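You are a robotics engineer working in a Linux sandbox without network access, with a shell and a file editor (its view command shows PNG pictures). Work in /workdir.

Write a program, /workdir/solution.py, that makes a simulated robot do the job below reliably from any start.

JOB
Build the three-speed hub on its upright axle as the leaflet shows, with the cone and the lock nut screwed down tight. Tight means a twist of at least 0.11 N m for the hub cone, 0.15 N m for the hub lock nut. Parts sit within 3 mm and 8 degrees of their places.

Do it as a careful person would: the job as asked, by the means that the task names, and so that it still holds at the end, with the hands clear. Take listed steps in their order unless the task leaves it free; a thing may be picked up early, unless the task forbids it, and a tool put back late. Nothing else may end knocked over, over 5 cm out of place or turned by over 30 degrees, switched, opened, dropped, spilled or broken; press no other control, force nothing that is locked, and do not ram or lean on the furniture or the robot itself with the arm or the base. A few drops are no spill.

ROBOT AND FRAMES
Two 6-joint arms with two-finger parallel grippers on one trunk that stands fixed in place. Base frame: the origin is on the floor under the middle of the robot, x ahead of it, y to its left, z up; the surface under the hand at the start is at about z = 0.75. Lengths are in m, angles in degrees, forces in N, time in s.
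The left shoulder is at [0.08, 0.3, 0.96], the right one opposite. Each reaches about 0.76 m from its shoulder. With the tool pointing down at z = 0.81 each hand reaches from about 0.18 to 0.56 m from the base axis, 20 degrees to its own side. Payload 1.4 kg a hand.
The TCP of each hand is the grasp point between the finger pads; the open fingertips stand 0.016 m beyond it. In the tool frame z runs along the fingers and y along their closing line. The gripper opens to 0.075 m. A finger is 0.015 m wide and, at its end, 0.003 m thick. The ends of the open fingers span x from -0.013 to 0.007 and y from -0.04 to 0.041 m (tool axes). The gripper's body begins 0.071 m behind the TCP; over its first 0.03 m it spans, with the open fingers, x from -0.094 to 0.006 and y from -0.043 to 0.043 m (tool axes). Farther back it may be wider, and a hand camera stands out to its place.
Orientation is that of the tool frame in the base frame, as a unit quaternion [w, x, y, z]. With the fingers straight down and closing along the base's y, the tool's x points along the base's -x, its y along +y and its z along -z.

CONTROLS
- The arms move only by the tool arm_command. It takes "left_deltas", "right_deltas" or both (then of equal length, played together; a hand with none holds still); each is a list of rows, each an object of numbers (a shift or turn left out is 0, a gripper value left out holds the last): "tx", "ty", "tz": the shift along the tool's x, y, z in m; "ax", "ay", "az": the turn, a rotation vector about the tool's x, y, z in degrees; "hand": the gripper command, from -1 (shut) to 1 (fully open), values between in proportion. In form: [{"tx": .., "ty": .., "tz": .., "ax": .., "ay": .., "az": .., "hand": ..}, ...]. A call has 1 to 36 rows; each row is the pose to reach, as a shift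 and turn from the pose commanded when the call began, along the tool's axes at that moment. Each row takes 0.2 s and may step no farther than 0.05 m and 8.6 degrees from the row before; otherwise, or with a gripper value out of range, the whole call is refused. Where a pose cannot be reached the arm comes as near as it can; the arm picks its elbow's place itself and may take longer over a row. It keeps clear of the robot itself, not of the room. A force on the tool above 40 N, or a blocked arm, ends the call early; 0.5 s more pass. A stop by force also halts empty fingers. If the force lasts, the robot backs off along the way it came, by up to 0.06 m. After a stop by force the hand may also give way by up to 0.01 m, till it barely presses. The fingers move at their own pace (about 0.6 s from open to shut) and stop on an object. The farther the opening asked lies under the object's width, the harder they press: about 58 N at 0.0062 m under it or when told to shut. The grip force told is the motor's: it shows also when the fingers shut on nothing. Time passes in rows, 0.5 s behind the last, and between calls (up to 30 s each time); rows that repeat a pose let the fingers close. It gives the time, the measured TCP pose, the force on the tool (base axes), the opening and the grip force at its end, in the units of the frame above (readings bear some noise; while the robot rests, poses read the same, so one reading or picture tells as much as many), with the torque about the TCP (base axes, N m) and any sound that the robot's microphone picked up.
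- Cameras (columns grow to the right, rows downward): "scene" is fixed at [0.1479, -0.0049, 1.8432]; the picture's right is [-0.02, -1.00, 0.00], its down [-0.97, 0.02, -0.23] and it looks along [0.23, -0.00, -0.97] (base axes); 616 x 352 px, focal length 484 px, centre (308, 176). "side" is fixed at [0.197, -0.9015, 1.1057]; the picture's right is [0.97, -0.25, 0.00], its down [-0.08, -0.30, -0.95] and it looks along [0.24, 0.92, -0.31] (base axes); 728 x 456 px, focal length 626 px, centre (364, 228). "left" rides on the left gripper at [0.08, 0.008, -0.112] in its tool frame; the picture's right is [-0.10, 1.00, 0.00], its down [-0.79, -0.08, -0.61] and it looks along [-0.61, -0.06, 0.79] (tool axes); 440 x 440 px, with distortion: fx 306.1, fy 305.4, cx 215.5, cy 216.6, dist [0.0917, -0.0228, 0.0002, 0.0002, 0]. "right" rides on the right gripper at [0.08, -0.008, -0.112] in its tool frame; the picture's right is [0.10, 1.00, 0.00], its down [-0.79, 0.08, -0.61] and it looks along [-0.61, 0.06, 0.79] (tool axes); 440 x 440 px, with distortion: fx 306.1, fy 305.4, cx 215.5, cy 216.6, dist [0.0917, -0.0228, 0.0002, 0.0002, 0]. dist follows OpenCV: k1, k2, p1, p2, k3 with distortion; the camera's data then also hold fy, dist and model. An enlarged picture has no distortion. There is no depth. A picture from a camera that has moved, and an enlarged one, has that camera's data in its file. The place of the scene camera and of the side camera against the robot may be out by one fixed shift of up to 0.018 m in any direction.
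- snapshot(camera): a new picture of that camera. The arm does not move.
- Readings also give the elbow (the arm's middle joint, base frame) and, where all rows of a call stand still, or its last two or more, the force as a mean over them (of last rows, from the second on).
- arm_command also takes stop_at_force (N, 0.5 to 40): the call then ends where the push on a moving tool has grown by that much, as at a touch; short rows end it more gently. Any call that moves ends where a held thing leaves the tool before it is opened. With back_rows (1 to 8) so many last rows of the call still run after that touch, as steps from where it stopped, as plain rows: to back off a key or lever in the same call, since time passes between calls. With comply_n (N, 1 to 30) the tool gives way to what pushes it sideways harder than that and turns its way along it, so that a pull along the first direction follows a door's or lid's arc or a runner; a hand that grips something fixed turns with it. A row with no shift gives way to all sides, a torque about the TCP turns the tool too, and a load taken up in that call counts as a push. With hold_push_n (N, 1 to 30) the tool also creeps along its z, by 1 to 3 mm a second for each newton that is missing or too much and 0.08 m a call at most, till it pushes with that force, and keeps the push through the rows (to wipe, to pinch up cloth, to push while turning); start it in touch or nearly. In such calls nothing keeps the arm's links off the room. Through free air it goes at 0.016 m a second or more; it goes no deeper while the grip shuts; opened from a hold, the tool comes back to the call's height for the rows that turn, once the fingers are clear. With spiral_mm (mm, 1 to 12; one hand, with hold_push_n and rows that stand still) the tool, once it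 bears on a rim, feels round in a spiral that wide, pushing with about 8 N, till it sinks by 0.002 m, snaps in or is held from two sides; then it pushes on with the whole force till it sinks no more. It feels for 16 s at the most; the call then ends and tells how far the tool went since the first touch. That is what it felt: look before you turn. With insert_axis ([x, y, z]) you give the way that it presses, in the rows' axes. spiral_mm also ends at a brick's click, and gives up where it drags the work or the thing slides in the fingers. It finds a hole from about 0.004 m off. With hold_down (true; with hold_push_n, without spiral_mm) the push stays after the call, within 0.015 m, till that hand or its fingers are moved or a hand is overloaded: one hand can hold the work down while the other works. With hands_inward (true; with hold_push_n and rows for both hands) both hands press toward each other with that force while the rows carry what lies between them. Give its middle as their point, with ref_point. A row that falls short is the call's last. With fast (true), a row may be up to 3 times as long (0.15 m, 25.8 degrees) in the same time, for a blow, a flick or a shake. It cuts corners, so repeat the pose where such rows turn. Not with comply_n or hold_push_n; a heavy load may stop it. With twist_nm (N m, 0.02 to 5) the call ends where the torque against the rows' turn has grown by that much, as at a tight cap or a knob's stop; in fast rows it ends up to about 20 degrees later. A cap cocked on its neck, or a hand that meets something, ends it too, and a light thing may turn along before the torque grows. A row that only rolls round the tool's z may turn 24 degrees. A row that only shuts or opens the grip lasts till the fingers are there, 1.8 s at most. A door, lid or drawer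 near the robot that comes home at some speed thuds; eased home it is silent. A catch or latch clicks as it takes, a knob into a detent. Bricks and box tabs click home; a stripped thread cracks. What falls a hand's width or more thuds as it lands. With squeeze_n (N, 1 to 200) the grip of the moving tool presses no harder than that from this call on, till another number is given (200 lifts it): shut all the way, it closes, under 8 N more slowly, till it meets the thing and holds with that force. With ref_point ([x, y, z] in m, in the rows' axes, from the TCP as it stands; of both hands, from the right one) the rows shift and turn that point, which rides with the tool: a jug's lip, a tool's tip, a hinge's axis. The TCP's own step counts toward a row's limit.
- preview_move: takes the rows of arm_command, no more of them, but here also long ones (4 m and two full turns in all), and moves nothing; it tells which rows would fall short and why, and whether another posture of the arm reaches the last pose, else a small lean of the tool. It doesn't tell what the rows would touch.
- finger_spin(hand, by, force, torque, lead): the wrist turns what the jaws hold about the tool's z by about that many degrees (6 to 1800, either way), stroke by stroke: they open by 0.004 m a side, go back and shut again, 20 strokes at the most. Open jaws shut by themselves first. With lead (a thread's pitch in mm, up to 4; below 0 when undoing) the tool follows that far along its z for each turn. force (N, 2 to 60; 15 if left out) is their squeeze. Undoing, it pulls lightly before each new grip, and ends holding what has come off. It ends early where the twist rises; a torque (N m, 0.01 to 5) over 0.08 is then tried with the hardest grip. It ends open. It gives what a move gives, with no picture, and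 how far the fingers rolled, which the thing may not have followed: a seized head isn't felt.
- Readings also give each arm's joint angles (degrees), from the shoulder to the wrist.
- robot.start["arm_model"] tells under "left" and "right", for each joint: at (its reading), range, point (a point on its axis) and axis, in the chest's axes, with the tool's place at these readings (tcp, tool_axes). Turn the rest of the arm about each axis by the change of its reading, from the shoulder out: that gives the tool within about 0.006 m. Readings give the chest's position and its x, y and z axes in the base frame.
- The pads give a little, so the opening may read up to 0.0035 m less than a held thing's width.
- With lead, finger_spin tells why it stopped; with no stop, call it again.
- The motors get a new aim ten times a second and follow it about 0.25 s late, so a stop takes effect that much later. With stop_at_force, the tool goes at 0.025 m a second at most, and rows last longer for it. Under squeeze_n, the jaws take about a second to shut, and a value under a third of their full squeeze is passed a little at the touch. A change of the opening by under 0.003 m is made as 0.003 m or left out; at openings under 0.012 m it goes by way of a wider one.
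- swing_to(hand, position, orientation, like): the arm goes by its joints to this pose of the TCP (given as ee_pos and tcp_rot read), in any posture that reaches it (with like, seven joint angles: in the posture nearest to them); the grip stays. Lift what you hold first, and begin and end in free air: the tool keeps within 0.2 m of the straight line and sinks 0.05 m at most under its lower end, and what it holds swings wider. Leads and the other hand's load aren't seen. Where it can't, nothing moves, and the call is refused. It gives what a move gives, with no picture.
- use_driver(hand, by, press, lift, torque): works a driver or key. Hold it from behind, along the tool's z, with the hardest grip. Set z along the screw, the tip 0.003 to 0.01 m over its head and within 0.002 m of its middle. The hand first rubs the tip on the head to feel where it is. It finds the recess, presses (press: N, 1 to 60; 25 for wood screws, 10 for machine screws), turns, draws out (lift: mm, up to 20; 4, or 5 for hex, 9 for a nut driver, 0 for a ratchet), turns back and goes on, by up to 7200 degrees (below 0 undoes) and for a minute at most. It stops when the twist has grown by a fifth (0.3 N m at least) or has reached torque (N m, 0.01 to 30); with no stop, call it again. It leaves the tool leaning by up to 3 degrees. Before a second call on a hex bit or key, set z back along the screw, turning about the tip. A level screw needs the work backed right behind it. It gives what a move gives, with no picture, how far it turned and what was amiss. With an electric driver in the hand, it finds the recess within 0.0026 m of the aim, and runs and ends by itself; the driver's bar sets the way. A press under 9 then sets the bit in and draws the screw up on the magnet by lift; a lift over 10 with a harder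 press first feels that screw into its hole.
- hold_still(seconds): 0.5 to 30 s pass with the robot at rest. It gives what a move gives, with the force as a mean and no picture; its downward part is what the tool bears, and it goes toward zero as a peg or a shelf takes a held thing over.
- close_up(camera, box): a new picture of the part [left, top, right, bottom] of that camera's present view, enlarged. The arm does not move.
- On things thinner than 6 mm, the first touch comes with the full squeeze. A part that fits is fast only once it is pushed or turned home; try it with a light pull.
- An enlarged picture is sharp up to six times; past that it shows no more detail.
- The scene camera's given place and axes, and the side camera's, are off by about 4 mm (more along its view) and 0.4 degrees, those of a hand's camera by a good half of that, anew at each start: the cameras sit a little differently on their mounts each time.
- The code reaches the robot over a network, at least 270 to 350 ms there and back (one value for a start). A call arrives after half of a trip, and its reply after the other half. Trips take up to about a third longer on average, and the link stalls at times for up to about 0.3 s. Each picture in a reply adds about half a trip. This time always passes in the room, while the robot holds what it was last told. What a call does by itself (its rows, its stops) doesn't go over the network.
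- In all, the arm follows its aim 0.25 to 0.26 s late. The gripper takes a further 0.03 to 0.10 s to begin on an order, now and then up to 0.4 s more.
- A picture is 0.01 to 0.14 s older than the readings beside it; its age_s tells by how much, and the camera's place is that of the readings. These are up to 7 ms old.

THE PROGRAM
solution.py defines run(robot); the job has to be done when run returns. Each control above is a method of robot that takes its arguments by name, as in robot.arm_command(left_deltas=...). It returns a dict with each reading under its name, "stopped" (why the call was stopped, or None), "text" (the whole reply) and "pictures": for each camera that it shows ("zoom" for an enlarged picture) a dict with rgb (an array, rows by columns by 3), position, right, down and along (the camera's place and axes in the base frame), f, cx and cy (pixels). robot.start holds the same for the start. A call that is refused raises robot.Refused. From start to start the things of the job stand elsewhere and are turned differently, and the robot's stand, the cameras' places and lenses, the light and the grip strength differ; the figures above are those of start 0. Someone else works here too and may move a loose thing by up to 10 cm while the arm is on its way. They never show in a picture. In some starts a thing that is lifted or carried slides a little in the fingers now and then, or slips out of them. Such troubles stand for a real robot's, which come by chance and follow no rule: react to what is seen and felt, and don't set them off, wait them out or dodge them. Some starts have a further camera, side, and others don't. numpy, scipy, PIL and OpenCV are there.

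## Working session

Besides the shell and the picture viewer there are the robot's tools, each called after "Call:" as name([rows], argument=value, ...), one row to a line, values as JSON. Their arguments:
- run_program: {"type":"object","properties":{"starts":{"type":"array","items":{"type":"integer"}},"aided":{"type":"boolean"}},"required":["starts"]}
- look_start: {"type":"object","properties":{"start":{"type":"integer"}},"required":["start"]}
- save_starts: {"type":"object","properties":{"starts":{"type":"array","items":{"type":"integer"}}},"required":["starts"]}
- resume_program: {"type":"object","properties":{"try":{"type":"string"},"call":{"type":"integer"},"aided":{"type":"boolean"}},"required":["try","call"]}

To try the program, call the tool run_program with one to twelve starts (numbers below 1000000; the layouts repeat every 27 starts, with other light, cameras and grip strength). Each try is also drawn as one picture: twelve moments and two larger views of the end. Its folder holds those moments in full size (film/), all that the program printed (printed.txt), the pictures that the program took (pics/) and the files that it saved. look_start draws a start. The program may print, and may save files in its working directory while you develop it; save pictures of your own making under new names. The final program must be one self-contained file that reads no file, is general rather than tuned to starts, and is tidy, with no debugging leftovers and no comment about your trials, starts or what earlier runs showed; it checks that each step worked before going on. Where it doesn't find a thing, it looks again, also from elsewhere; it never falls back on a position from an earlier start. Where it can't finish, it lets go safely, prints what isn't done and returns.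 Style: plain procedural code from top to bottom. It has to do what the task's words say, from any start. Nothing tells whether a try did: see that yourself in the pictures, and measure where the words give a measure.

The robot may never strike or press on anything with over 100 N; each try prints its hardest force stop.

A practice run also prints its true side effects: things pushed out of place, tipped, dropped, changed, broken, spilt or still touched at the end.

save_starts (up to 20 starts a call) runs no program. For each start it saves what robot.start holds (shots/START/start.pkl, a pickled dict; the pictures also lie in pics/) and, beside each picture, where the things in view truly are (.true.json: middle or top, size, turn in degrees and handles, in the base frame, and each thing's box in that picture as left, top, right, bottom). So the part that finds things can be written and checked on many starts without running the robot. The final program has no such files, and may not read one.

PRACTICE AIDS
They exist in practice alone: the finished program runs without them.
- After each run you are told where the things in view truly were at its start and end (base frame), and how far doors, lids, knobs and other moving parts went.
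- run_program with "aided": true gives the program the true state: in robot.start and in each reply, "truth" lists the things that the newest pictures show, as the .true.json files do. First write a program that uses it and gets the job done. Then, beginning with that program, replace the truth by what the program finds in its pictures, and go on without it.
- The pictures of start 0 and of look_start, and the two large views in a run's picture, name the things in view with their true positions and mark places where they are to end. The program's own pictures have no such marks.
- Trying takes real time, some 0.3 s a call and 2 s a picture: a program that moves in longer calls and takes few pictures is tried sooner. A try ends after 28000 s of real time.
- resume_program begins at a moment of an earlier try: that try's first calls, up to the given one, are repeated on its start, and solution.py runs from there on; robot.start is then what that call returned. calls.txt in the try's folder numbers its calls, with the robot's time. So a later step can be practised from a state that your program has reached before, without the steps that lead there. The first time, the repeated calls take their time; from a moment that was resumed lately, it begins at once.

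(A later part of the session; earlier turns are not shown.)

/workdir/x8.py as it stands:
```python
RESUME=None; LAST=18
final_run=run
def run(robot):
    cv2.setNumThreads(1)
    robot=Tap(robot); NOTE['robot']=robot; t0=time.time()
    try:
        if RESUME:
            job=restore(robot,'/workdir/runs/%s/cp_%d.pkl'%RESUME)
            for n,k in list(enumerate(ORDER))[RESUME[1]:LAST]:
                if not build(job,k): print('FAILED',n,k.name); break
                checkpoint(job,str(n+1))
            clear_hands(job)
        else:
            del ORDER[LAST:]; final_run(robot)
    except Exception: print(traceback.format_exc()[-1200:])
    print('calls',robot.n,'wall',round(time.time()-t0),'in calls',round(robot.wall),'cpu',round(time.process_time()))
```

```bash
cd /workdir && wc -l src/* zdev.py x8.py && cat src/k_main.py
```

```text
   209 src/a_geom.py
    75 src/b_parts.py
   173 src/c_vision.py
   233 src/d_arm.py
   114 src/e_room.py
   104 src/f_survey.py
   279 src/g_search.py
   204 src/h_plan.py
   463 src/i_handle.py
   246 src/k_main.py
    85 zdev.py
    16 x8.py
  2201 total
# ---------------------------------------------------------------- the steps of the job

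def over_hub(job, T):
    return np.linalg.norm(T[:2, 3] - job.stand[:2, 3]) < 45


def above_seat(part):
    return part.pose[2, 3] - TABLE - SEATS[part.kind.name]


def seat_held_part(job, arm, gates):
    """Lowers the held part onto the hub and lets it go there."""
    part = arm.held
    bring_home(job, arm, gates)
    let_go(arm)
    part.fitted = True
    if part.kind.name not in TWISTS:
        part.pose = raised(part.pose, -above_seat(part))


def fit_part(job, part, way):
    """Takes a part from the table to its seat."""
    kind, arm, watcher = part.kind, way.arm, other_arm(job, way.arm)
    note("WAY", kind.name, arm.side, way.pitch, way.grip, way.gap, way.yaw, way.cost)
    base, seat, yaw = free_pins(job, kind)[0], None, way.yaw
    if base is not None:
        watch(job, watcher)
        look_at_hub(job, watcher, base, 0, 10)
        turn = base_turn(job, kind, yaw, way.grip)[0]
        if abs(turn) > 6 and kind is not PLATE:
            turn_on_axle(job, base, turn)
        turn, seat = base_turn(job, kind, yaw, way.grip)
        yaw -= turn
    part.base, part.seat = base, seat
    take(job, part, way)
    short = pose(-12 * toward(yaw) * (kind in (PLANET, PAWL)))
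    travel(job, arm, short @ over_seat(job, kind, yaw, way.grip, GATES[kind.name][0][0] + 12) @ inverse(arm.grip))
    watch(job, watcher)
    look_in_hand(job, arm)
    seat_held_part(job, arm, GATES[kind.name])


def fetch(job, kind):
    """Brings a part of this kind to the hub or, if no hand can do that well in one go, to a better place on the table."""
    if not lying(job, kind) and job.tried.count("search") < 2:
        job.tried.append("search")
        search(job)
    wanted = sum(other is kind for other in ORDER) - len(fitted(job, kind))
    parts, berths = sorted(lying(job, kind), key=lambda part: -part.score)[:wanted], {}
    if not parts:
        raise Trouble(f"no {kind.name} is to be seen")
    for gap in (FINGER_GAP, 2.5, 1.5):
        ways = [(way, part) for part in parts if (way := choose_way(job, part, part.pose, berths, gap))]
        way, nearest = min(ways, key=lambda option: option[0].cost, default=(None, None))
        if way is None or way.cost > AWKWARD + 2 * job.tried.count("relay") + 2 * (kind.name in PINNED):
            for part in parts:
                if relay := choose_relay(job, part, berths, gap):
                    note("RELAY", kind.name, relay.arm.side, relay.pitch, relay.grip, gap, relay.at[:2, 3], way and way.cost)
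                    job.tried.append("relay")
                    take(job, part, relay)
                    return put_down(job, relay.arm, relay.at)
        if way is not None:
            return fit_part(job, nearest, way)
    raise Trouble(f"no hand can take the {kind.name}")


def find_on_hub(job, part):
    """Measures with both cameras how high a part sits on its axle or pin. Tells whether it is there at all."""
    arms = sorted(job.arms, key=at_post)
    for arm in arms:
        watch(job, arm)
    if max(look_at_hub(job, arm, part, rise, twist) for arm, rise, twist in zip(arms[::-1], (9, 3), (25, 5))) > 0.5:
        return True
    half = (GATES[part.kind.name][0][0] + 2 - SEATS[part.kind.name]) / 2
    for arm in arms:
        part.pose = raised(part.pose, half - above_seat(part))
        if look_at_hub(job, arm, part, half + 1.5, 0 if part.kind.period < 60 else 15) > 0.5:
            return True
    return False


def reseat(job, part):
    """Takes hold of a part that hangs above its seat and brings it down."""
    way, kind = choose_swing(job, part, 0), part.kind
    yaws = heading(part.pose[:, 0]) + np.array([90] if kind is PAWL else kind.grips)
    yaw = yaws[np.abs(wrap(yaws - (heading(job.stand[:3, 3] - part.pose[:3, 3]) if kind is PLANET else (way.low + way.high) / 2))).argmin()]
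    arm = way.arm
    straddle(job, way, part, wrap(yaw))
    grip_on_axle(arm, part, yaw, way.pitch, 200)
    arm.held, arm.grip, part.fitted = part, inverse(arm.bias @ tool_now(arm)) @ part.pose, False
    arm.hold = inverse(arm.grip)
    watch(job, other_arm(job, arm))
    seat_held_part(job, arm, [gate for gate in GATES[kind.name] if gate[0] < held_height(arm) + 3])


def secure(job, part):
    """Checks a part that has been put on the hub, and works it home if need be. Tells whether it is done."""
    if not find_on_hub(job, part):
        raise Lost(part, "is not on the hub")
    threaded = part.kind.name in TWISTS
    if threaded and above_seat(part) < 8:
        screw_down(job, part)
        if find_on_hub(job, part) and above_seat(part) < 1.2:
            return True
        raise Trouble(f"the {part.kind.name} is tight short of its seat")
    if above_seat(part) < 1.6:
        return True
    note("HUNG", part.kind.name, above_seat(part))
    reseat(job, part)
    return False


def set_aside(job, arm):
    """Lifts the held part clear and sets it down on a free spot of the table."""
    part, hold = arm.held, arm.hold
    rise = AXLE_TIP + 10 if over_hub(job, held_pose(arm)) else 20
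    if held_height(arm) < rise:
        ease(arm)
        move(arm, raised(arm.aim, rise - held_height(arm) + 8), step=8)
    for spot in free_spots(job, part):
        at = pose((*spot, TABLE), (0, 0, bearing(arm, spot) - yaw_of(hold))) @ pose((-part.kind.middle, 0, 0))
        if best_grips(job, arm, part, at, pitch_of(hold), [round(yaw_of(hold)) % 360]):
            return put_down(job, arm, at)
    raise Trouble(f"there is no room to put the {part.kind.name} down")


def back_off(job, arm):
    """Moves the tool a little way up, outward or back, wherever that gives it more room."""
    solids, points = riding_solids(arm), obstacles(job, arm)
    for shift in ((0, 0, 30), (0, 50 * arm.outward, 10), (-40, 0, 10)):
        start = arm.aim
        gaps = [clearance(job, pose(np.multiply(shift, share)) @ start, solids, points) for share in np.linspace(0, 1, 6)]
        if reaches(arm, pose(shift) @ start, 1) and min(gaps) > min(gaps[0], 6) - 1.5:
            move(arm, pose(shift) @ start, step=8, settle=0)


def free_hand(job, arm):
    """Empties a hand without dropping anything, and parks it."""
    if arm.held:
        set_aside(job, arm)
    elif arm.opening == 0 and arm.width > 3:
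        ease(arm)
        set_fingers(arm, arm.width + 2 * FINGER_GAP)
    if arm.aim[2, 3] < TABLE + AXLE_TIP + 20 and reaches(arm, raised(arm.aim, 25), 1):
        move(arm, raised(arm.aim, 25), step=8, settle=0)
    park(job, arm)


def free_hands(job):
    """Frees both hands, the lower one first; one that is hemmed in backs off and waits for the other."""
    waiting = sorted(job.arms, key=lambda arm: arm.aim[2, 3])
    for _ in range(6):
        arm = waiting.pop(0)
        try:
            free_hand(job, arm)
        except Lost:
            raise
        except Trouble:
            back_off(job, arm)
            waiting.append(arm)
        if not waiting:
            return
    raise Trouble("the hands can't get clear")


def look_again(job, part):
    """Looks for a part that got lost: on the hub if it was lost over it, then on the table round there."""
    place = middle_of(part)
    if over_hub(job, part.pose):
        part.pose, part.fitted = job.stand if part.base is None else part.base.pose @ part.seat, True
        part.pose = raised(part.pose, -above_seat(part))
        job.parts.append(part)
        if find_on_hub(job, part):
            return
        job.parts.pop()
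    search(job, place)
    search(job)


def build(job, kind):
    """Does one step of the leaflet, setting right what goes wrong on the way. Tells whether it got done."""
    before, job.tried = len(fitted(job, kind)), []
    lost, upset = None, False
    for _ in range(14):
        try:
            if upset:
                free_hands(job)
                upset = False
            if lost is not None:
                part, lost = lost, None
                look_again(job, part)
            if len(fitted(job, kind)) == before:
                fetch(job, kind)
            elif secure(job, part := next(part for part in fitted(job, kind) if not part.done)):
                part.done = True
                return True
        except Trouble as trouble:
            print(f"Trouble: {trouble}.")
            upset = True
            if isinstance(trouble, Lost):
                lost = trouble.part
                job.parts = [part for part in job.parts if part is not lost]
    return False


def survey(job):
    """Learns the arms' errors, and finds the stand, the table's edges, the leaflet and the parts."""
    calibrate(job)
    for arm in job.arms:
        arm.lookouts = lookouts(arm)
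    search(job, mapping=True)
    for arm in job.arms:
        arm.post = find_post(job, arm)
    note("MISSING", [kind.name for kind in missing(job)], len(job.parts), "STAND", job.stand[:2, 3])


def clear_hands(job):
    """Leaves both hands empty and parked. A part that can't be carried off is set down where it is."""
    for _ in range(3):
        try:
            return free_hands(job)
        except Trouble as trouble:
            print(f"Trouble: {trouble}.")
        for arm in job.arms:
            if arm.held:
                with suppress(Trouble):
                    lower(arm, -3, 10)
                    let_go(arm)


def run(robot):
    cv2.setNumThreads(1)
    job = SimpleNamespace(arms=[make_arm(robot, side) for side in ("right", "left")], parts=[], stand=None, sightings=[], tried=[],
                          fixed_points=np.zeros((0, 3)), table=np.zeros((2, 2)), leaflet=(),
                          walls=TRUNK + (convex(box((-400, 2000), (400, 2000), (0, 2000))),))
    steps = list(ORDER)
    try:
        survey(job)
        note("checkpoint", job, 0)
        while steps and build(job, steps[0]):
            steps.pop(0)
            note("checkpoint", job, len(ORDER) - len(steps))
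    except (Trouble, robot.Refused) as trouble:
        print(f"Trouble: {trouble}.")
    clear_hands(job)
    print("Not done: " + ", ".join(kind.name for kind in steps) + "." if steps else "The hub is built and screwed tight.")
```

```bash
cd /workdir && cat src/i_handle.py
```

```text
# ---------------------------------------------------------------- taking a part and letting it go

def screens_near(job, point, *without):
    """The things round a point that may hide it, as (shape, pose); the stand comes last."""
    without += tuple(arm.held for arm in job.arms)
    things = [(part.kind.shape, part.pose) for part in job.parts if all(part is not other for other in without)]
    return [(shape, T) for shape, T in things if np.linalg.norm(T[:2, 3] - point[:2]) < 130] + [(STAND + AXLE, job.stand)]


def look_at_part(job, arm, part, reach):
    """Measures a lying part afresh with the arm's camera."""
    kind = part.kind
    middle = apply(part.pose, (kind.middle, 0, kind.height / 2))
    view = close_up(arm, middle, np.hypot(2 * kind.radius, kind.height) + 2 * reach + 8)
    spread, screens = (reach, reach, 1, 0.3, 0.3, 5 if kind.period else 0.01), screens_near(job, middle, part)
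    seen, found = locate([view], kind.shape, part.pose, spread, reach, screens)
    if reach > 5 and kind.period >= 60:
        turned, better = fit_lying(view, kind, seen, 2, screens)
        if better > max(found + 0.03, 0.5):
            seen, found = turned, better
    note("look", arm, view, kind, seen, found, difference(seen, part.pose))
    if found < 0.42:
        raise Lost(part, "is not where it lay")
    part.pose = pose(seen[:3, 3], (0, 0, heading(seen[:, 0])))


def look_in_hand(job, arm):
    """Measures how the held part sits in the fingers, also where it has tipped between them. Returns how far it has moved."""
    kind, tool = arm.held.kind, tool_now(arm)
    middle = apply(tool @ arm.grip, (kind.middle, 0, kind.height / 2))
    view = close_up(arm, middle, np.hypot(2 * kind.radius, kind.height) + 18)
    spread, screens = (2, 2, 2, 4, 4, 4 if kind.period else 0.01), screens_near(job, middle)
    seen, found = locate([view], kind.shape, view.tool @ arm.grip, spread, 5, screens)
    if found < 0.45:
        pivot = inverse(arm.hold) @ pose((kind.middle, 0, np.mean(kind.band)))
        for tilt in (-8, 8, -16, 16, -24, 24):
            grip = pose(pivot[:3, 3], (0, tilt, 0)) @ pose(-pivot[:3, 3]) @ arm.grip
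            tipped, better = locate([view], kind.shape, view.tool @ grip, spread, 8, screens)
            if better > max(found + 0.05, 0.45):
                seen, found = tipped, better
    change = difference(seen, view.tool @ arm.grip)
    note("hand", arm, view, kind, seen, found, change)
    if found < 0.27 or lean_of(arm.hold @ inverse(view.tool) @ seen) > 11:
        raise Trouble(f"the {kind.name} does not sit right in the fingers")
    arm.grip = inverse(view.tool) @ seen
    return change


def steer(arm, goal, within, tries=3):
    """Brings the tool to a pose nearby, aiming past it as far as the joints' friction and the load ask."""
    for _ in range(tries):
        error = difference(goal, tool_now(arm))
        note("+", error[:3].round(1))
        turned = np.abs(error[3:]).max() > 0.6
        if np.hypot(*error[:2]) < within and abs(error[2]) < 1 and not turned:
            break
        if not move(arm, nudged(arm.aim, error * np.repeat((1, turned), 3)), step=4, settle=0):
            raise Trouble(f"the {arm.side} hand met something")
    note("steer", np.round(difference(goal, tool_now(arm)), 1))


def home_in(arm, goal, within):
    """Brings the tool exactly to a pose nearby. It comes from above and from the left, so that friction and play repeat."""
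    for _ in range(4):
        error = difference(goal, tool_now(arm))
        shares = (1 if np.abs(error[:3]).max() > 1.5 else 0.6, np.abs(error[3:]).max() > 0.6)
        aim = nudged(arm.aim, error * np.repeat(shares, 3))
        way = [pose(left * toward(yaw_of(aim) + 90) + up * UP) @ aim for left, up in ((4.5, 10), (4.5, 10), (2, 8), (0, 6), (0, 4), (0, 2))]
        way = [T for T in way if reaches(arm, T, 0.5)] + [aim]
        if not follow(arm, between(arm, arm.aim, way[0], 12)[:-1] + way):
            raise Trouble(f"the {arm.side} hand met something")
        error = difference(goal, tool_now(arm))
        note("+", error[:3].round(1))
        if np.hypot(*error[:2]) < within and abs(error[2]) < max(1.3, within) and np.abs(error[3:]).max() < 0.9:
            break
    note("steer", error.round(1))


def take(job, part, way):
    """Picks a part up from the table."""
    arm, kind = way.arm, part.kind
    hold, width = hold_of(kind, way.grip, way.pitch), width_of(kind, way.grip)
    job.tried.append((arm.side, way.pitch))
    above = kind.height - kind.band[0] + 12
    make_room(job, arm, raised(part.pose @ hold, above))
    set_fingers(arm, width + 2 * way.gap, squeeze_n=200)
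    travel(job, arm, raised(part.pose @ hold, above))
    planned = heading(part.pose[:, 0])
    look_at_part(job, arm, part, 15)
    turn = heading(part.pose[:, 0]) - planned
    if kind.period >= 60 and abs(wrap(turn, kind.period)) > 15:
        raise Trouble(f"the {kind.name} lies otherwise than thought")
    if kind.period:
        part.pose = part.pose @ spin(wrap(turn, kind.period) - turn)
    steer(arm, raised(part.pose @ hold, above - 5), 1.5, 2)
    if not move(arm, raised(arm.aim, 6 - above), step=7, settle=0):
        raise Trouble(f"the fingers met something on their way to the {kind.name}")
    for _ in range(3):
        steer(arm, part.pose @ hold, 0.9)
        look_at_part(job, arm, part, 3)
        if (np.abs(difference(part.pose @ hold, tool_now(arm))[:3]) < 1.3).all():
            break
    set_fingers(arm, 0)
    note("width", arm.width, arm.reply[arm.side + "_grasp_force"])
    if not -4.5 < arm.width - width < 2.5:
        raise Lost(part, "was missed by the fingers")
    arm.held, arm.hold, arm.grip, arm.bias = part, hold, inverse(tool_now(arm)) @ part.pose, np.eye(4)
    arm.grip[1, 3] = inverse(hold)[1, 3]
    for rise in (24, 14, 14):
        if held_height(arm) < 11 and not move(arm, raised(arm.aim, rise), step=8, settle=1):
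            raise Trouble(f"the {kind.name} did not come up")
    look_in_hand(job, arm)


def held_pose(arm):
    return arm.bias @ tool_now(arm) @ arm.grip


def held_height(arm):
    return held_pose(arm)[2, 3] - TABLE


def ease(arm):
    """Takes back what the tool is aimed below its place, so that it does not spring down when it comes free."""
    pressed = tool_now(arm)[2, 3] - arm.aim[2, 3]
    if pressed > 4:
        move(arm, raised(arm.aim, pressed - 2), settle=0)


def let_go(arm):
    """Opens the fingers a little and lifts them off the part."""
    ease(arm)
    part = arm.held
    part.pose, arm.held = held_pose(arm), None
    set_fingers(arm, arm.width + 1 + 2 * FINGER_GAP)
    move(arm, raised(tool_now(arm), part.kind.height - part.kind.band[0] + 12), step=8, settle=0)


def lower(arm, height, step, guided=0.0, press=12.0):
    """Lowers the held part to a height, kept on its line for the first guided millimetres. Tells whether it got there.

    Where the part catches, the tool is aimed past it by press millimetres at the most.
    """
    line = held_pose(arm)
    slack = press - max(0, tool_now(arm)[2, 3] - arm.aim[2, 3])
    while (left := held_height(arm) - height) > 0.7 and slack > 0:
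        off = (line - held_pose(arm))[:3, 3]
        down = np.clip(left, 2, step)
        if not move(arm, nudged(arm.aim, np.r_[0.7 * off[:2] * (off[2] < guided), -down, 0, 0, 0]), step=6, settle=0):
            return False
        slack = min(press, slack - down + left - (held_height(arm) - height))
        note("+", np.r_[-(line - held_pose(arm))[:2, 3], held_height(arm), arm.reply[arm.side + "_force"][2]].round(1))
    note("lower", height)
    return left <= 0.7


def wiggle(arm, radius, twist=0.0):
    """Draws the aim once round a small circle, twisting to and fro, so that a part that bears on a rim finds its way in."""
    middle, angles = arm.aim, np.arange(0, 450, 45)
    sizes = np.minimum(np.minimum(np.arange(1, 11), np.arange(10, 0, -1)) / 2, 1)
    follow(arm, [nudged(middle, size * np.r_[radius * toward(angle), 0, 0, twist * np.sin(np.radians(2 * angle))])
                 for angle, size in zip(angles, sizes)] + [middle])
    note("wiggle", radius, held_height(arm), arm.reply[arm.side + "_force"])


def work_down(arm, height, step, guided=0.0, near=0.0):
    """Lowers the held part to a height, or to within near of it, wiggling it where it catches. Tells whether it got there."""
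    wiggles = 0
    while not lower(arm, height, step, guided) and held_height(arm) > height + near:
        caught = held_height(arm)
        while held_height(arm) > caught - 1.5:
            if wiggles == 4:
                return False
            wiggles += 1
            wiggle(arm, 1.5 + 1.5 * wiggles, 1.5 * wiggles if arm.held.kind in (PLATE, GEAR_RING, PLANET, CARRIER, CLUTCH) else 0)
        guided = 0
    return True


def put_down(job, arm, at):
    """Sets the held part down on the table. One that has tipped in the fingers is let go when its rim touches."""
    part = arm.held
    arm.grip, arm.bias = inverse(arm.hold), np.eye(4)
    make_room(job, arm, raised(at, 25) @ arm.hold)
    travel(job, arm, raised(at, 25) @ arm.hold)
    lower(arm, -3, 7)
    if held_height(arm) > 6 + 0.4 * part.kind.radius:
        raise Trouble(f"the {part.kind.name} does not get down to the table")
    let_go(arm)
    part.pose = pose((*part.pose[:2, 3], TABLE), (0, 0, heading(part.pose[:, 0])))
    look_at_part(job, arm, part, 8)


# ---------------------------------------------------------------- lining a part up, with the other hand's camera watching

def find_post(job, arm):
    """The pose from which the arm watches the axle without being in the way."""
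    target, points = apply(job.stand, (0, 0, 100)), np.r_[job.fixed_points, apply(job.stand, SHELL.studs)]
    options = [(abs(turn) / 12 + abs(pitch - 32) / 10 + abs(distance - 400) / 35, bearing(arm, target) + turn, pitch, distance)
               for turn in range(-30, 31, 6) for pitch in (26, 32, 38, 44) for distance in (350, 375, 400, 430)]
    for _, yaw, pitch, distance in sorted(options):
        T = viewpoint(arm, target, yaw, pitch, distance, np.tan(np.radians(52.5 - pitch - 34)))
        if reaches(arm, T, 5) and clearance(job, T, gripper_solids(WIDEST), points) > 15:
            return T
    raise Trouble(f"the {arm.side} arm has no place to watch from")


def make_room(job, arm, goal):
    """Parks the other arm unless it stands at its post and this arm's goal is well away from there."""
    other = other_arm(job, arm)
    if not at_post(other) or arm.outward * (goal[1, 3] - other.aim[1, 3]) < 200:
        park(job, other)


def at_post(arm):
    return arm.post is not None and np.abs(difference(arm.aim, arm.post)).max() < 1


def watch(job, arm):
    """Takes the arm to its post and ties its camera to the stand."""
    if at_post(arm) and arm.opening == WIDEST:
        return
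    travel(job, arm, arm.post, settle=1)
    set_fingers(arm, WIDEST)
    view, worker = close_up(arm, apply(job.stand, (0, 0, 60)), 220), other_arm(job, arm)
    screens = screens_near(job, job.stand[:3, 3])[:-1] + [(gripper_solids(worker.width, 0.8), tool_now(worker))]
    seen, found = locate([view], STAND + AXLE, job.stand, (2, 2, 2, 0.2, 0.2, 0.2), 4, screens, (1.5, 0.7, 0.4))
    note("anchor", arm, view, SimpleNamespace(shape=STAND + AXLE, name="stand"), seen, found, difference(seen, job.stand))
    arm.bias = job.stand @ inverse(seen) if found > 0.4 else np.eye(4)


def set_pose(job, part, T):
    """Gives a part of the hub a new pose; what sits on its pins goes along."""
    for other in job.parts:
        if other.fitted and other.base is part:
            set_pose(job, other, T @ inverse(part.pose) @ other.pose)
    part.pose = T


def measure(job, arm, base=None):
    """Sees the held part and what it goes onto (the axle, or the part base) with both cameras. Tells how clear it was."""
    watcher, kind = other_arm(job, arm), arm.held.kind
    focus = apply(tool_now(arm) @ arm.grip, (kind.middle, 0, kind.height / 2 - 6))
    field = max(2 * kind.radius + 18, kind.height + 32, 0 if base is None else 56)
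    own, other = close_up(arm, focus, field), close_up(watcher, focus, field + 20)
    screens = screens_near(job, focus, base)[:-1]

    def unpack(x):
        tool = pose(x[6:9]) @ own.tool
        return tool, nudged(tool @ arm.grip, x[:6]), job.stand if base is None else nudged(base.pose, x[12:])

    def layout(x):
        tool, held, target = unpack(x)
        entries = []
        for view, eye in ((own, tool @ arm.mount), (other, pose(x[9:12]) @ watcher.bias @ other.eye)):
            back = inverse(eye)
            shapes = [(kind.shape, back @ held), (AXLE, back @ job.stand)] + ([] if base is None else [(base.kind.shape, back @ target)])
            covers = [(shape, back @ T) for shape, T in screens] + [view.hand] + ([] if view is own else [(own.hand[0], back @ tool)])
            entries += [(view, shape, T, covers + shapes[:k] + shapes[k + 1:]) for k, (shape, T) in enumerate(shapes)]
        return entries

    spread = np.r_[0.6, 0.6, 0.6, 1.5, 1.5, 1.5 if kind.period else 0.01, 1.5, 1.5, 1.5, 0.4, 0.4, 0.4,
                   [] if base is None else (0.5, 0.5, 0.3, 0.3, 0.3, 2)]
    x, _, found = fit_edges(layout, spread, np.r_[np.zeros(6), arm.bias[:3, 3], np.zeros(len(spread) - 9)])
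    tool, held, target = unpack(x)
    note("measure", layout(x), x, np.array(found))
    arm.bias, arm.grip = pose(x[6:9]), inverse(tool) @ held
    if base is not None:
        set_pose(job, base, target)
    return found[0]


def line_up(job, arm, height, tolerance):
    """Brings the held part upright over its seat, its underside at a height. Each try is allowed a little more."""
    part, kind = arm.held, arm.held.kind
    base = fitted(job, GUIDES[kind.name])[0] if kind.name in GUIDES else part.base
    base = base if height < AXLE_TIP else None
    for slack in (1, 1, 1.3, 1.6, 2, 2.5, 3):
        if measure(job, arm, base) < 0.3:
            look_in_hand(job, arm)
        held, seat = held_pose(arm), job.stand if base is None else base.pose @ pose(base.kind.height * UP)
        seat = seat if part.base is None else part.base.pose @ part.seat
        error = difference(pose((*seat[:2, 3], TABLE + height), (0, 0, heading((seat if kind in (PLATE, PAWL) else held)[:, 0]))), held)
        note("line up", error)
        if np.hypot(*error[:2]) < tolerance * slack and abs(error[2]) < max(2, tolerance) and np.abs(error[3:]).max() < 1.2 * slack:
            return
        home_in(arm, inverse(arm.bias) @ nudged(held, error) @ inverse(arm.grip), 0.8 * tolerance * slack)
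    raise Trouble(f"the {kind.name} can't be lined up")


def deepest(job, arm):
    """How low the held part can be brought before the hand meets the axle or the hub."""
    kind, height = arm.held.kind, held_height(arm)
    points, solids = obstacles(job, arm), gripper_solids(kind.width + FINGER_GAP)
    tool = raised(arm.bias @ tool_now(arm), -height)
    least = min(2.0, clearance(job, raised(tool, height), solids, points) - 0.5)
    while height > SEATS[kind.name] and clearance(job, raised(tool, height - 1), solids, points) > least:
        height -= 1
    return max(height, SEATS[kind.name] + 4 * (kind is SMALL_CAGE))


def pass_gate(job, arm, gate, tolerance):
    """Gets the held part past a rim at the height gate.

    The ball ring tips in the fingers when pressed on a rim, so it is tried lightly and lined up anew before it is wiggled.
    """
    kind = arm.held.kind
    for attempt in range(5):
        line_up(job, arm, gate + 3.2, tolerance)
        height = max(gate - 5, deepest(job, arm))
        lightly = kind is BALL_RING and attempt < 3
        if lower(arm, height, 2.5, 4, 6 + attempt) if lightly else work_down(arm, height, 3, 4):
            if kind is not BALL_RING or np.abs(look_in_hand(job, arm)[3:5]).max() < 4:
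                return
        move(arm, raised(arm.aim, max(0, tool_now(arm)[2, 3] - arm.aim[2, 3]) + gate + 10 - held_height(arm)), step=6, settle=0)
        look_in_hand(job, arm)
    raise Trouble(f"the {kind.name} does not go on")


def bring_home(job, arm, gates):
    """Takes the held part through its gates down to its seat, or as near to it as the hand can go."""
    kind = arm.held.kind
    for gate, tolerance in gates:
        if held_height(arm) > gate + 20:
            work_down(arm, gate + 7, 35, near=3)
        pass_gate(job, arm, gate, tolerance)
    if kind in (CONE, NUT):
        lower(arm, SEATS[kind.name], 7)
    else:
        work_down(arm, deepest(job, arm), 10, near=2)


def look_at_hub(job, arm, part, rise=2.0, twist=5.0):
    """Measures a part on the hub against the axle, searching within rise and twist. Returns the share of its edges found."""
    kind, other = part.kind, other_arm(job, arm)
    focus = apply(part.pose, (kind.middle, 0, kind.height / 2 + 8))
    view = close_up(arm, focus, max(2 * kind.radius, kind.height + 2 * rise) + 40)
    screens = screens_near(job, focus, part)[:-1] + [(gripper_solids(other.width, 0.8), tool_now(other))]
    spread = np.r_[0.4, 0.4, 2, 1, 1, 4 if kind.period else 0.01, np.full(3, 0.4 if at_post(arm) else 1.5)]
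    bias = arm.bias if at_post(arm) else np.eye(4)
    seat = job.stand if part.base is None else part.base.pose @ part.seat
    lowest = TABLE + SEATS[kind.name]
    upright = pose((*seat[:2, 3], max(part.pose[2, 3], lowest)), (0, 0, heading(part.pose[:, 0])))

    def layout(x, start):
        back = inverse(pose(x[6:]) @ bias @ view.eye)
        shapes = [(kind.shape, back @ nudged(start, x[:6])), (AXLE, back @ job.stand)]
        covers = [(shape, back @ T) for shape, T in screens] + [view.hand]
        return [(view, shape, T, covers + [shapes[1 - k]]) for k, (shape, T) in enumerate(shapes)]

    twist = min(twist, kind.period / 2)
    starts = [raised(upright, z) @ spin(turn) for z in np.arange(-(rise // 1.5), rise // 1.5 + 1) * 1.5
              for turn in np.arange(-(twist // 5), twist // 5 + 1) * 5 if upright[2, 3] + z > lowest - 1.6]
    starts = sorted(starts, key=lambda start: -edge_score(*layout(np.zeros(9), start)[0]))[:2]
    fits = [(start, *fit_edges(lambda x: layout(x, start), spread)) for start in starts]
    start, x, _, found = max(fits, key=lambda fit: fit[3][0])
    note("hub", layout(x, start), kind.name, np.r_[difference(nudged(start, x[:6]), job.stand)[:3], lean_of(nudged(start, x[:6])), heading(nudged(start, x[:6])[:, 0])], x[6:], np.array(found))
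    if found[0] > 0.35:
        arm.bias = bias if at_post(arm) else pose(x[6:])
        set_pose(job, part, nudged(start, x[:6]))
    return found[0]


# ---------------------------------------------------------------- turning things about the axle

def grip_pose(arm, part, yaw, pitch):
    """The tool's pose for a part on the axle: a little high, to stay off what is under it."""
    return inverse(arm.bias) @ pose(part.pose[:3, 3] + UP) @ hold_of(part.kind, yaw, pitch)


def grip_on_axle(arm, part, yaw, pitch, squeeze):
    """Shuts the fingers on a part that sits on the axle; higher up, if they catch something wider below it."""
    kind, opening = part.kind, arm.opening
    for higher in (0, 1.5, 3):
        steer(arm, raised(grip_pose(arm, part, yaw, pitch), higher), 1.5)
        set_fingers(arm, 0, squeeze_n=squeeze)
        note("grip", arm.width, arm.reply[arm.side + "_grasp_force"], arm.reply[arm.side + "_ft_torque"])
        if -4.5 < arm.width - kind.width < (1.2 if kind is NUT else 3):
            return
        wide = arm.width > kind.width
        set_fingers(arm, opening)
        if not wide:
            break
    raise Trouble(f"the fingers missed the {kind.name}")


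def swing(arm, part, pitch, first, last, lead=0.0, **options):
    """Swings the hand about the axle from one heading to another, sinking by lead for each turn clockwise."""
    offset = arm.aim[:3, 3] - grip_pose(arm, part, first, pitch)[:3, 3]
    yaws = np.linspace(first, last, int(np.ceil(abs(last - first) / 7.5)) + 1)[1:]
    return follow(arm, [pose(offset * (0, 0, 1) + UP * lead * (yaw - first) / 360) @ grip_pose(arm, part, yaw, pitch) for yaw in yaws], **options)


def straddle(job, way, part, yaw):
    """Brings the open fingers down on both sides of a part that sits on the axle."""
    arm, kind = way.arm, part.kind
    park(job, other_arm(job, arm))
    set_fingers(arm, kind.width + 2 * (SWING_GAP if part.base is None or kind is PLATE else FINGER_GAP))
    arm.bias = np.eye(4)
    above = min(kind.height - kind.band[0] + 8, 14)
    travel(job, arm, raised(grip_pose(arm, part, yaw, way.pitch), above))
    look_at_hub(job, arm, part)
    steer(arm, raised(grip_pose(arm, part, yaw, way.pitch), above - 4), 1.5, 2)
    move(arm, raised(arm.aim, 5 - above), step=5, settle=0)


def stroke(job, way, part, first, last, squeeze, lead=0.0, **options):
    """Grips a part on the axle, turns it, and lets it go. Returns the turn, and whether a growing twist ended it."""
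    arm, kind = way.arm, part.kind
    grip_on_axle(arm, part, first, way.pitch, squeeze)
    start = yaw_of(tool_now(arm))
    swing(arm, part, way.pitch, first, last, lead, **options)
    turned, stopped = wrap(yaw_of(tool_now(arm)) - start), "torque grew" in (arm.reply["stopped"] or "")
    note("stroke", turned, arm.reply[arm.side + "_ft_torque"], arm.reply[arm.side + "_force"], arm.width, difference(tool_now(arm), arm.aim), arm.reply["stopped"])
    set_fingers(arm, kind.width + 2 * SWING_GAP)
    set_pose(job, part, raised(part.pose, lead * turned / 360) @ spin(turned))
    return turned, stopped


def leave_hub(job, arm):
    move(arm, raised(arm.aim, 16), step=8, settle=0)
    park(job, arm)


def turn_on_axle(job, part, angle):
    """Turns the carrier or the pawl plate by its rim."""
    way, goal = choose_swing(job, part), heading(part.pose[:, 0]) + angle
    at = None
    for _ in range(8):
        left = wrap(goal - heading(part.pose[:, 0]))
        if abs(left) < 5:
            break
        middle, half = (way.low + way.high) / 2, np.clip(left, way.low - way.high, way.high - way.low) / 2
        if at is None:
            straddle(job, way, part, middle - half)
        else:
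            swing(way.arm, part, way.pitch, at, middle - half)
        stroke(job, way, part, middle - half, middle + half, 15)
        at = middle + half
        look_at_hub(job, way.arm, part, 0, 10)
    leave_hub(job, way.arm)


def screw_down(job, part):
    """Screws the cone or the nut down, stroke by stroke, until it sits on its seat and twice withstands the twist."""
    way, kind = choose_swing(job, part), part.kind
    note("swing", way.arm.side, way.pitch, way.low, way.high)
    at, tight = None, 0
    for _ in range(int(10 * 360 / min(way.high - way.low - 30, 120)) + 4):
        first = way.high - ((way.high - heading(part.pose[:, 0])) % 60 if kind is NUT else 0)
        if at is None:
            straddle(job, way, part, first)
        else:
            swing(way.arm, part, way.pitch, at, first)
        turned, stopped = stroke(job, way, part, first, max(way.low, first - 40) if tight else way.low, 32, LEAD, twist_nm=TWISTS[kind.name])
        at = first + turned
        look_at_hub(job, way.arm, part, 1.5, 30)
        tight = tight + 1 if stopped and (not tight or turned > -25) else 0
        if tight == 2:
            break
    leave_hub(job, way.arm)
    if tight < 2:
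        raise Trouble(f"the {kind.name} does not come tight")
```

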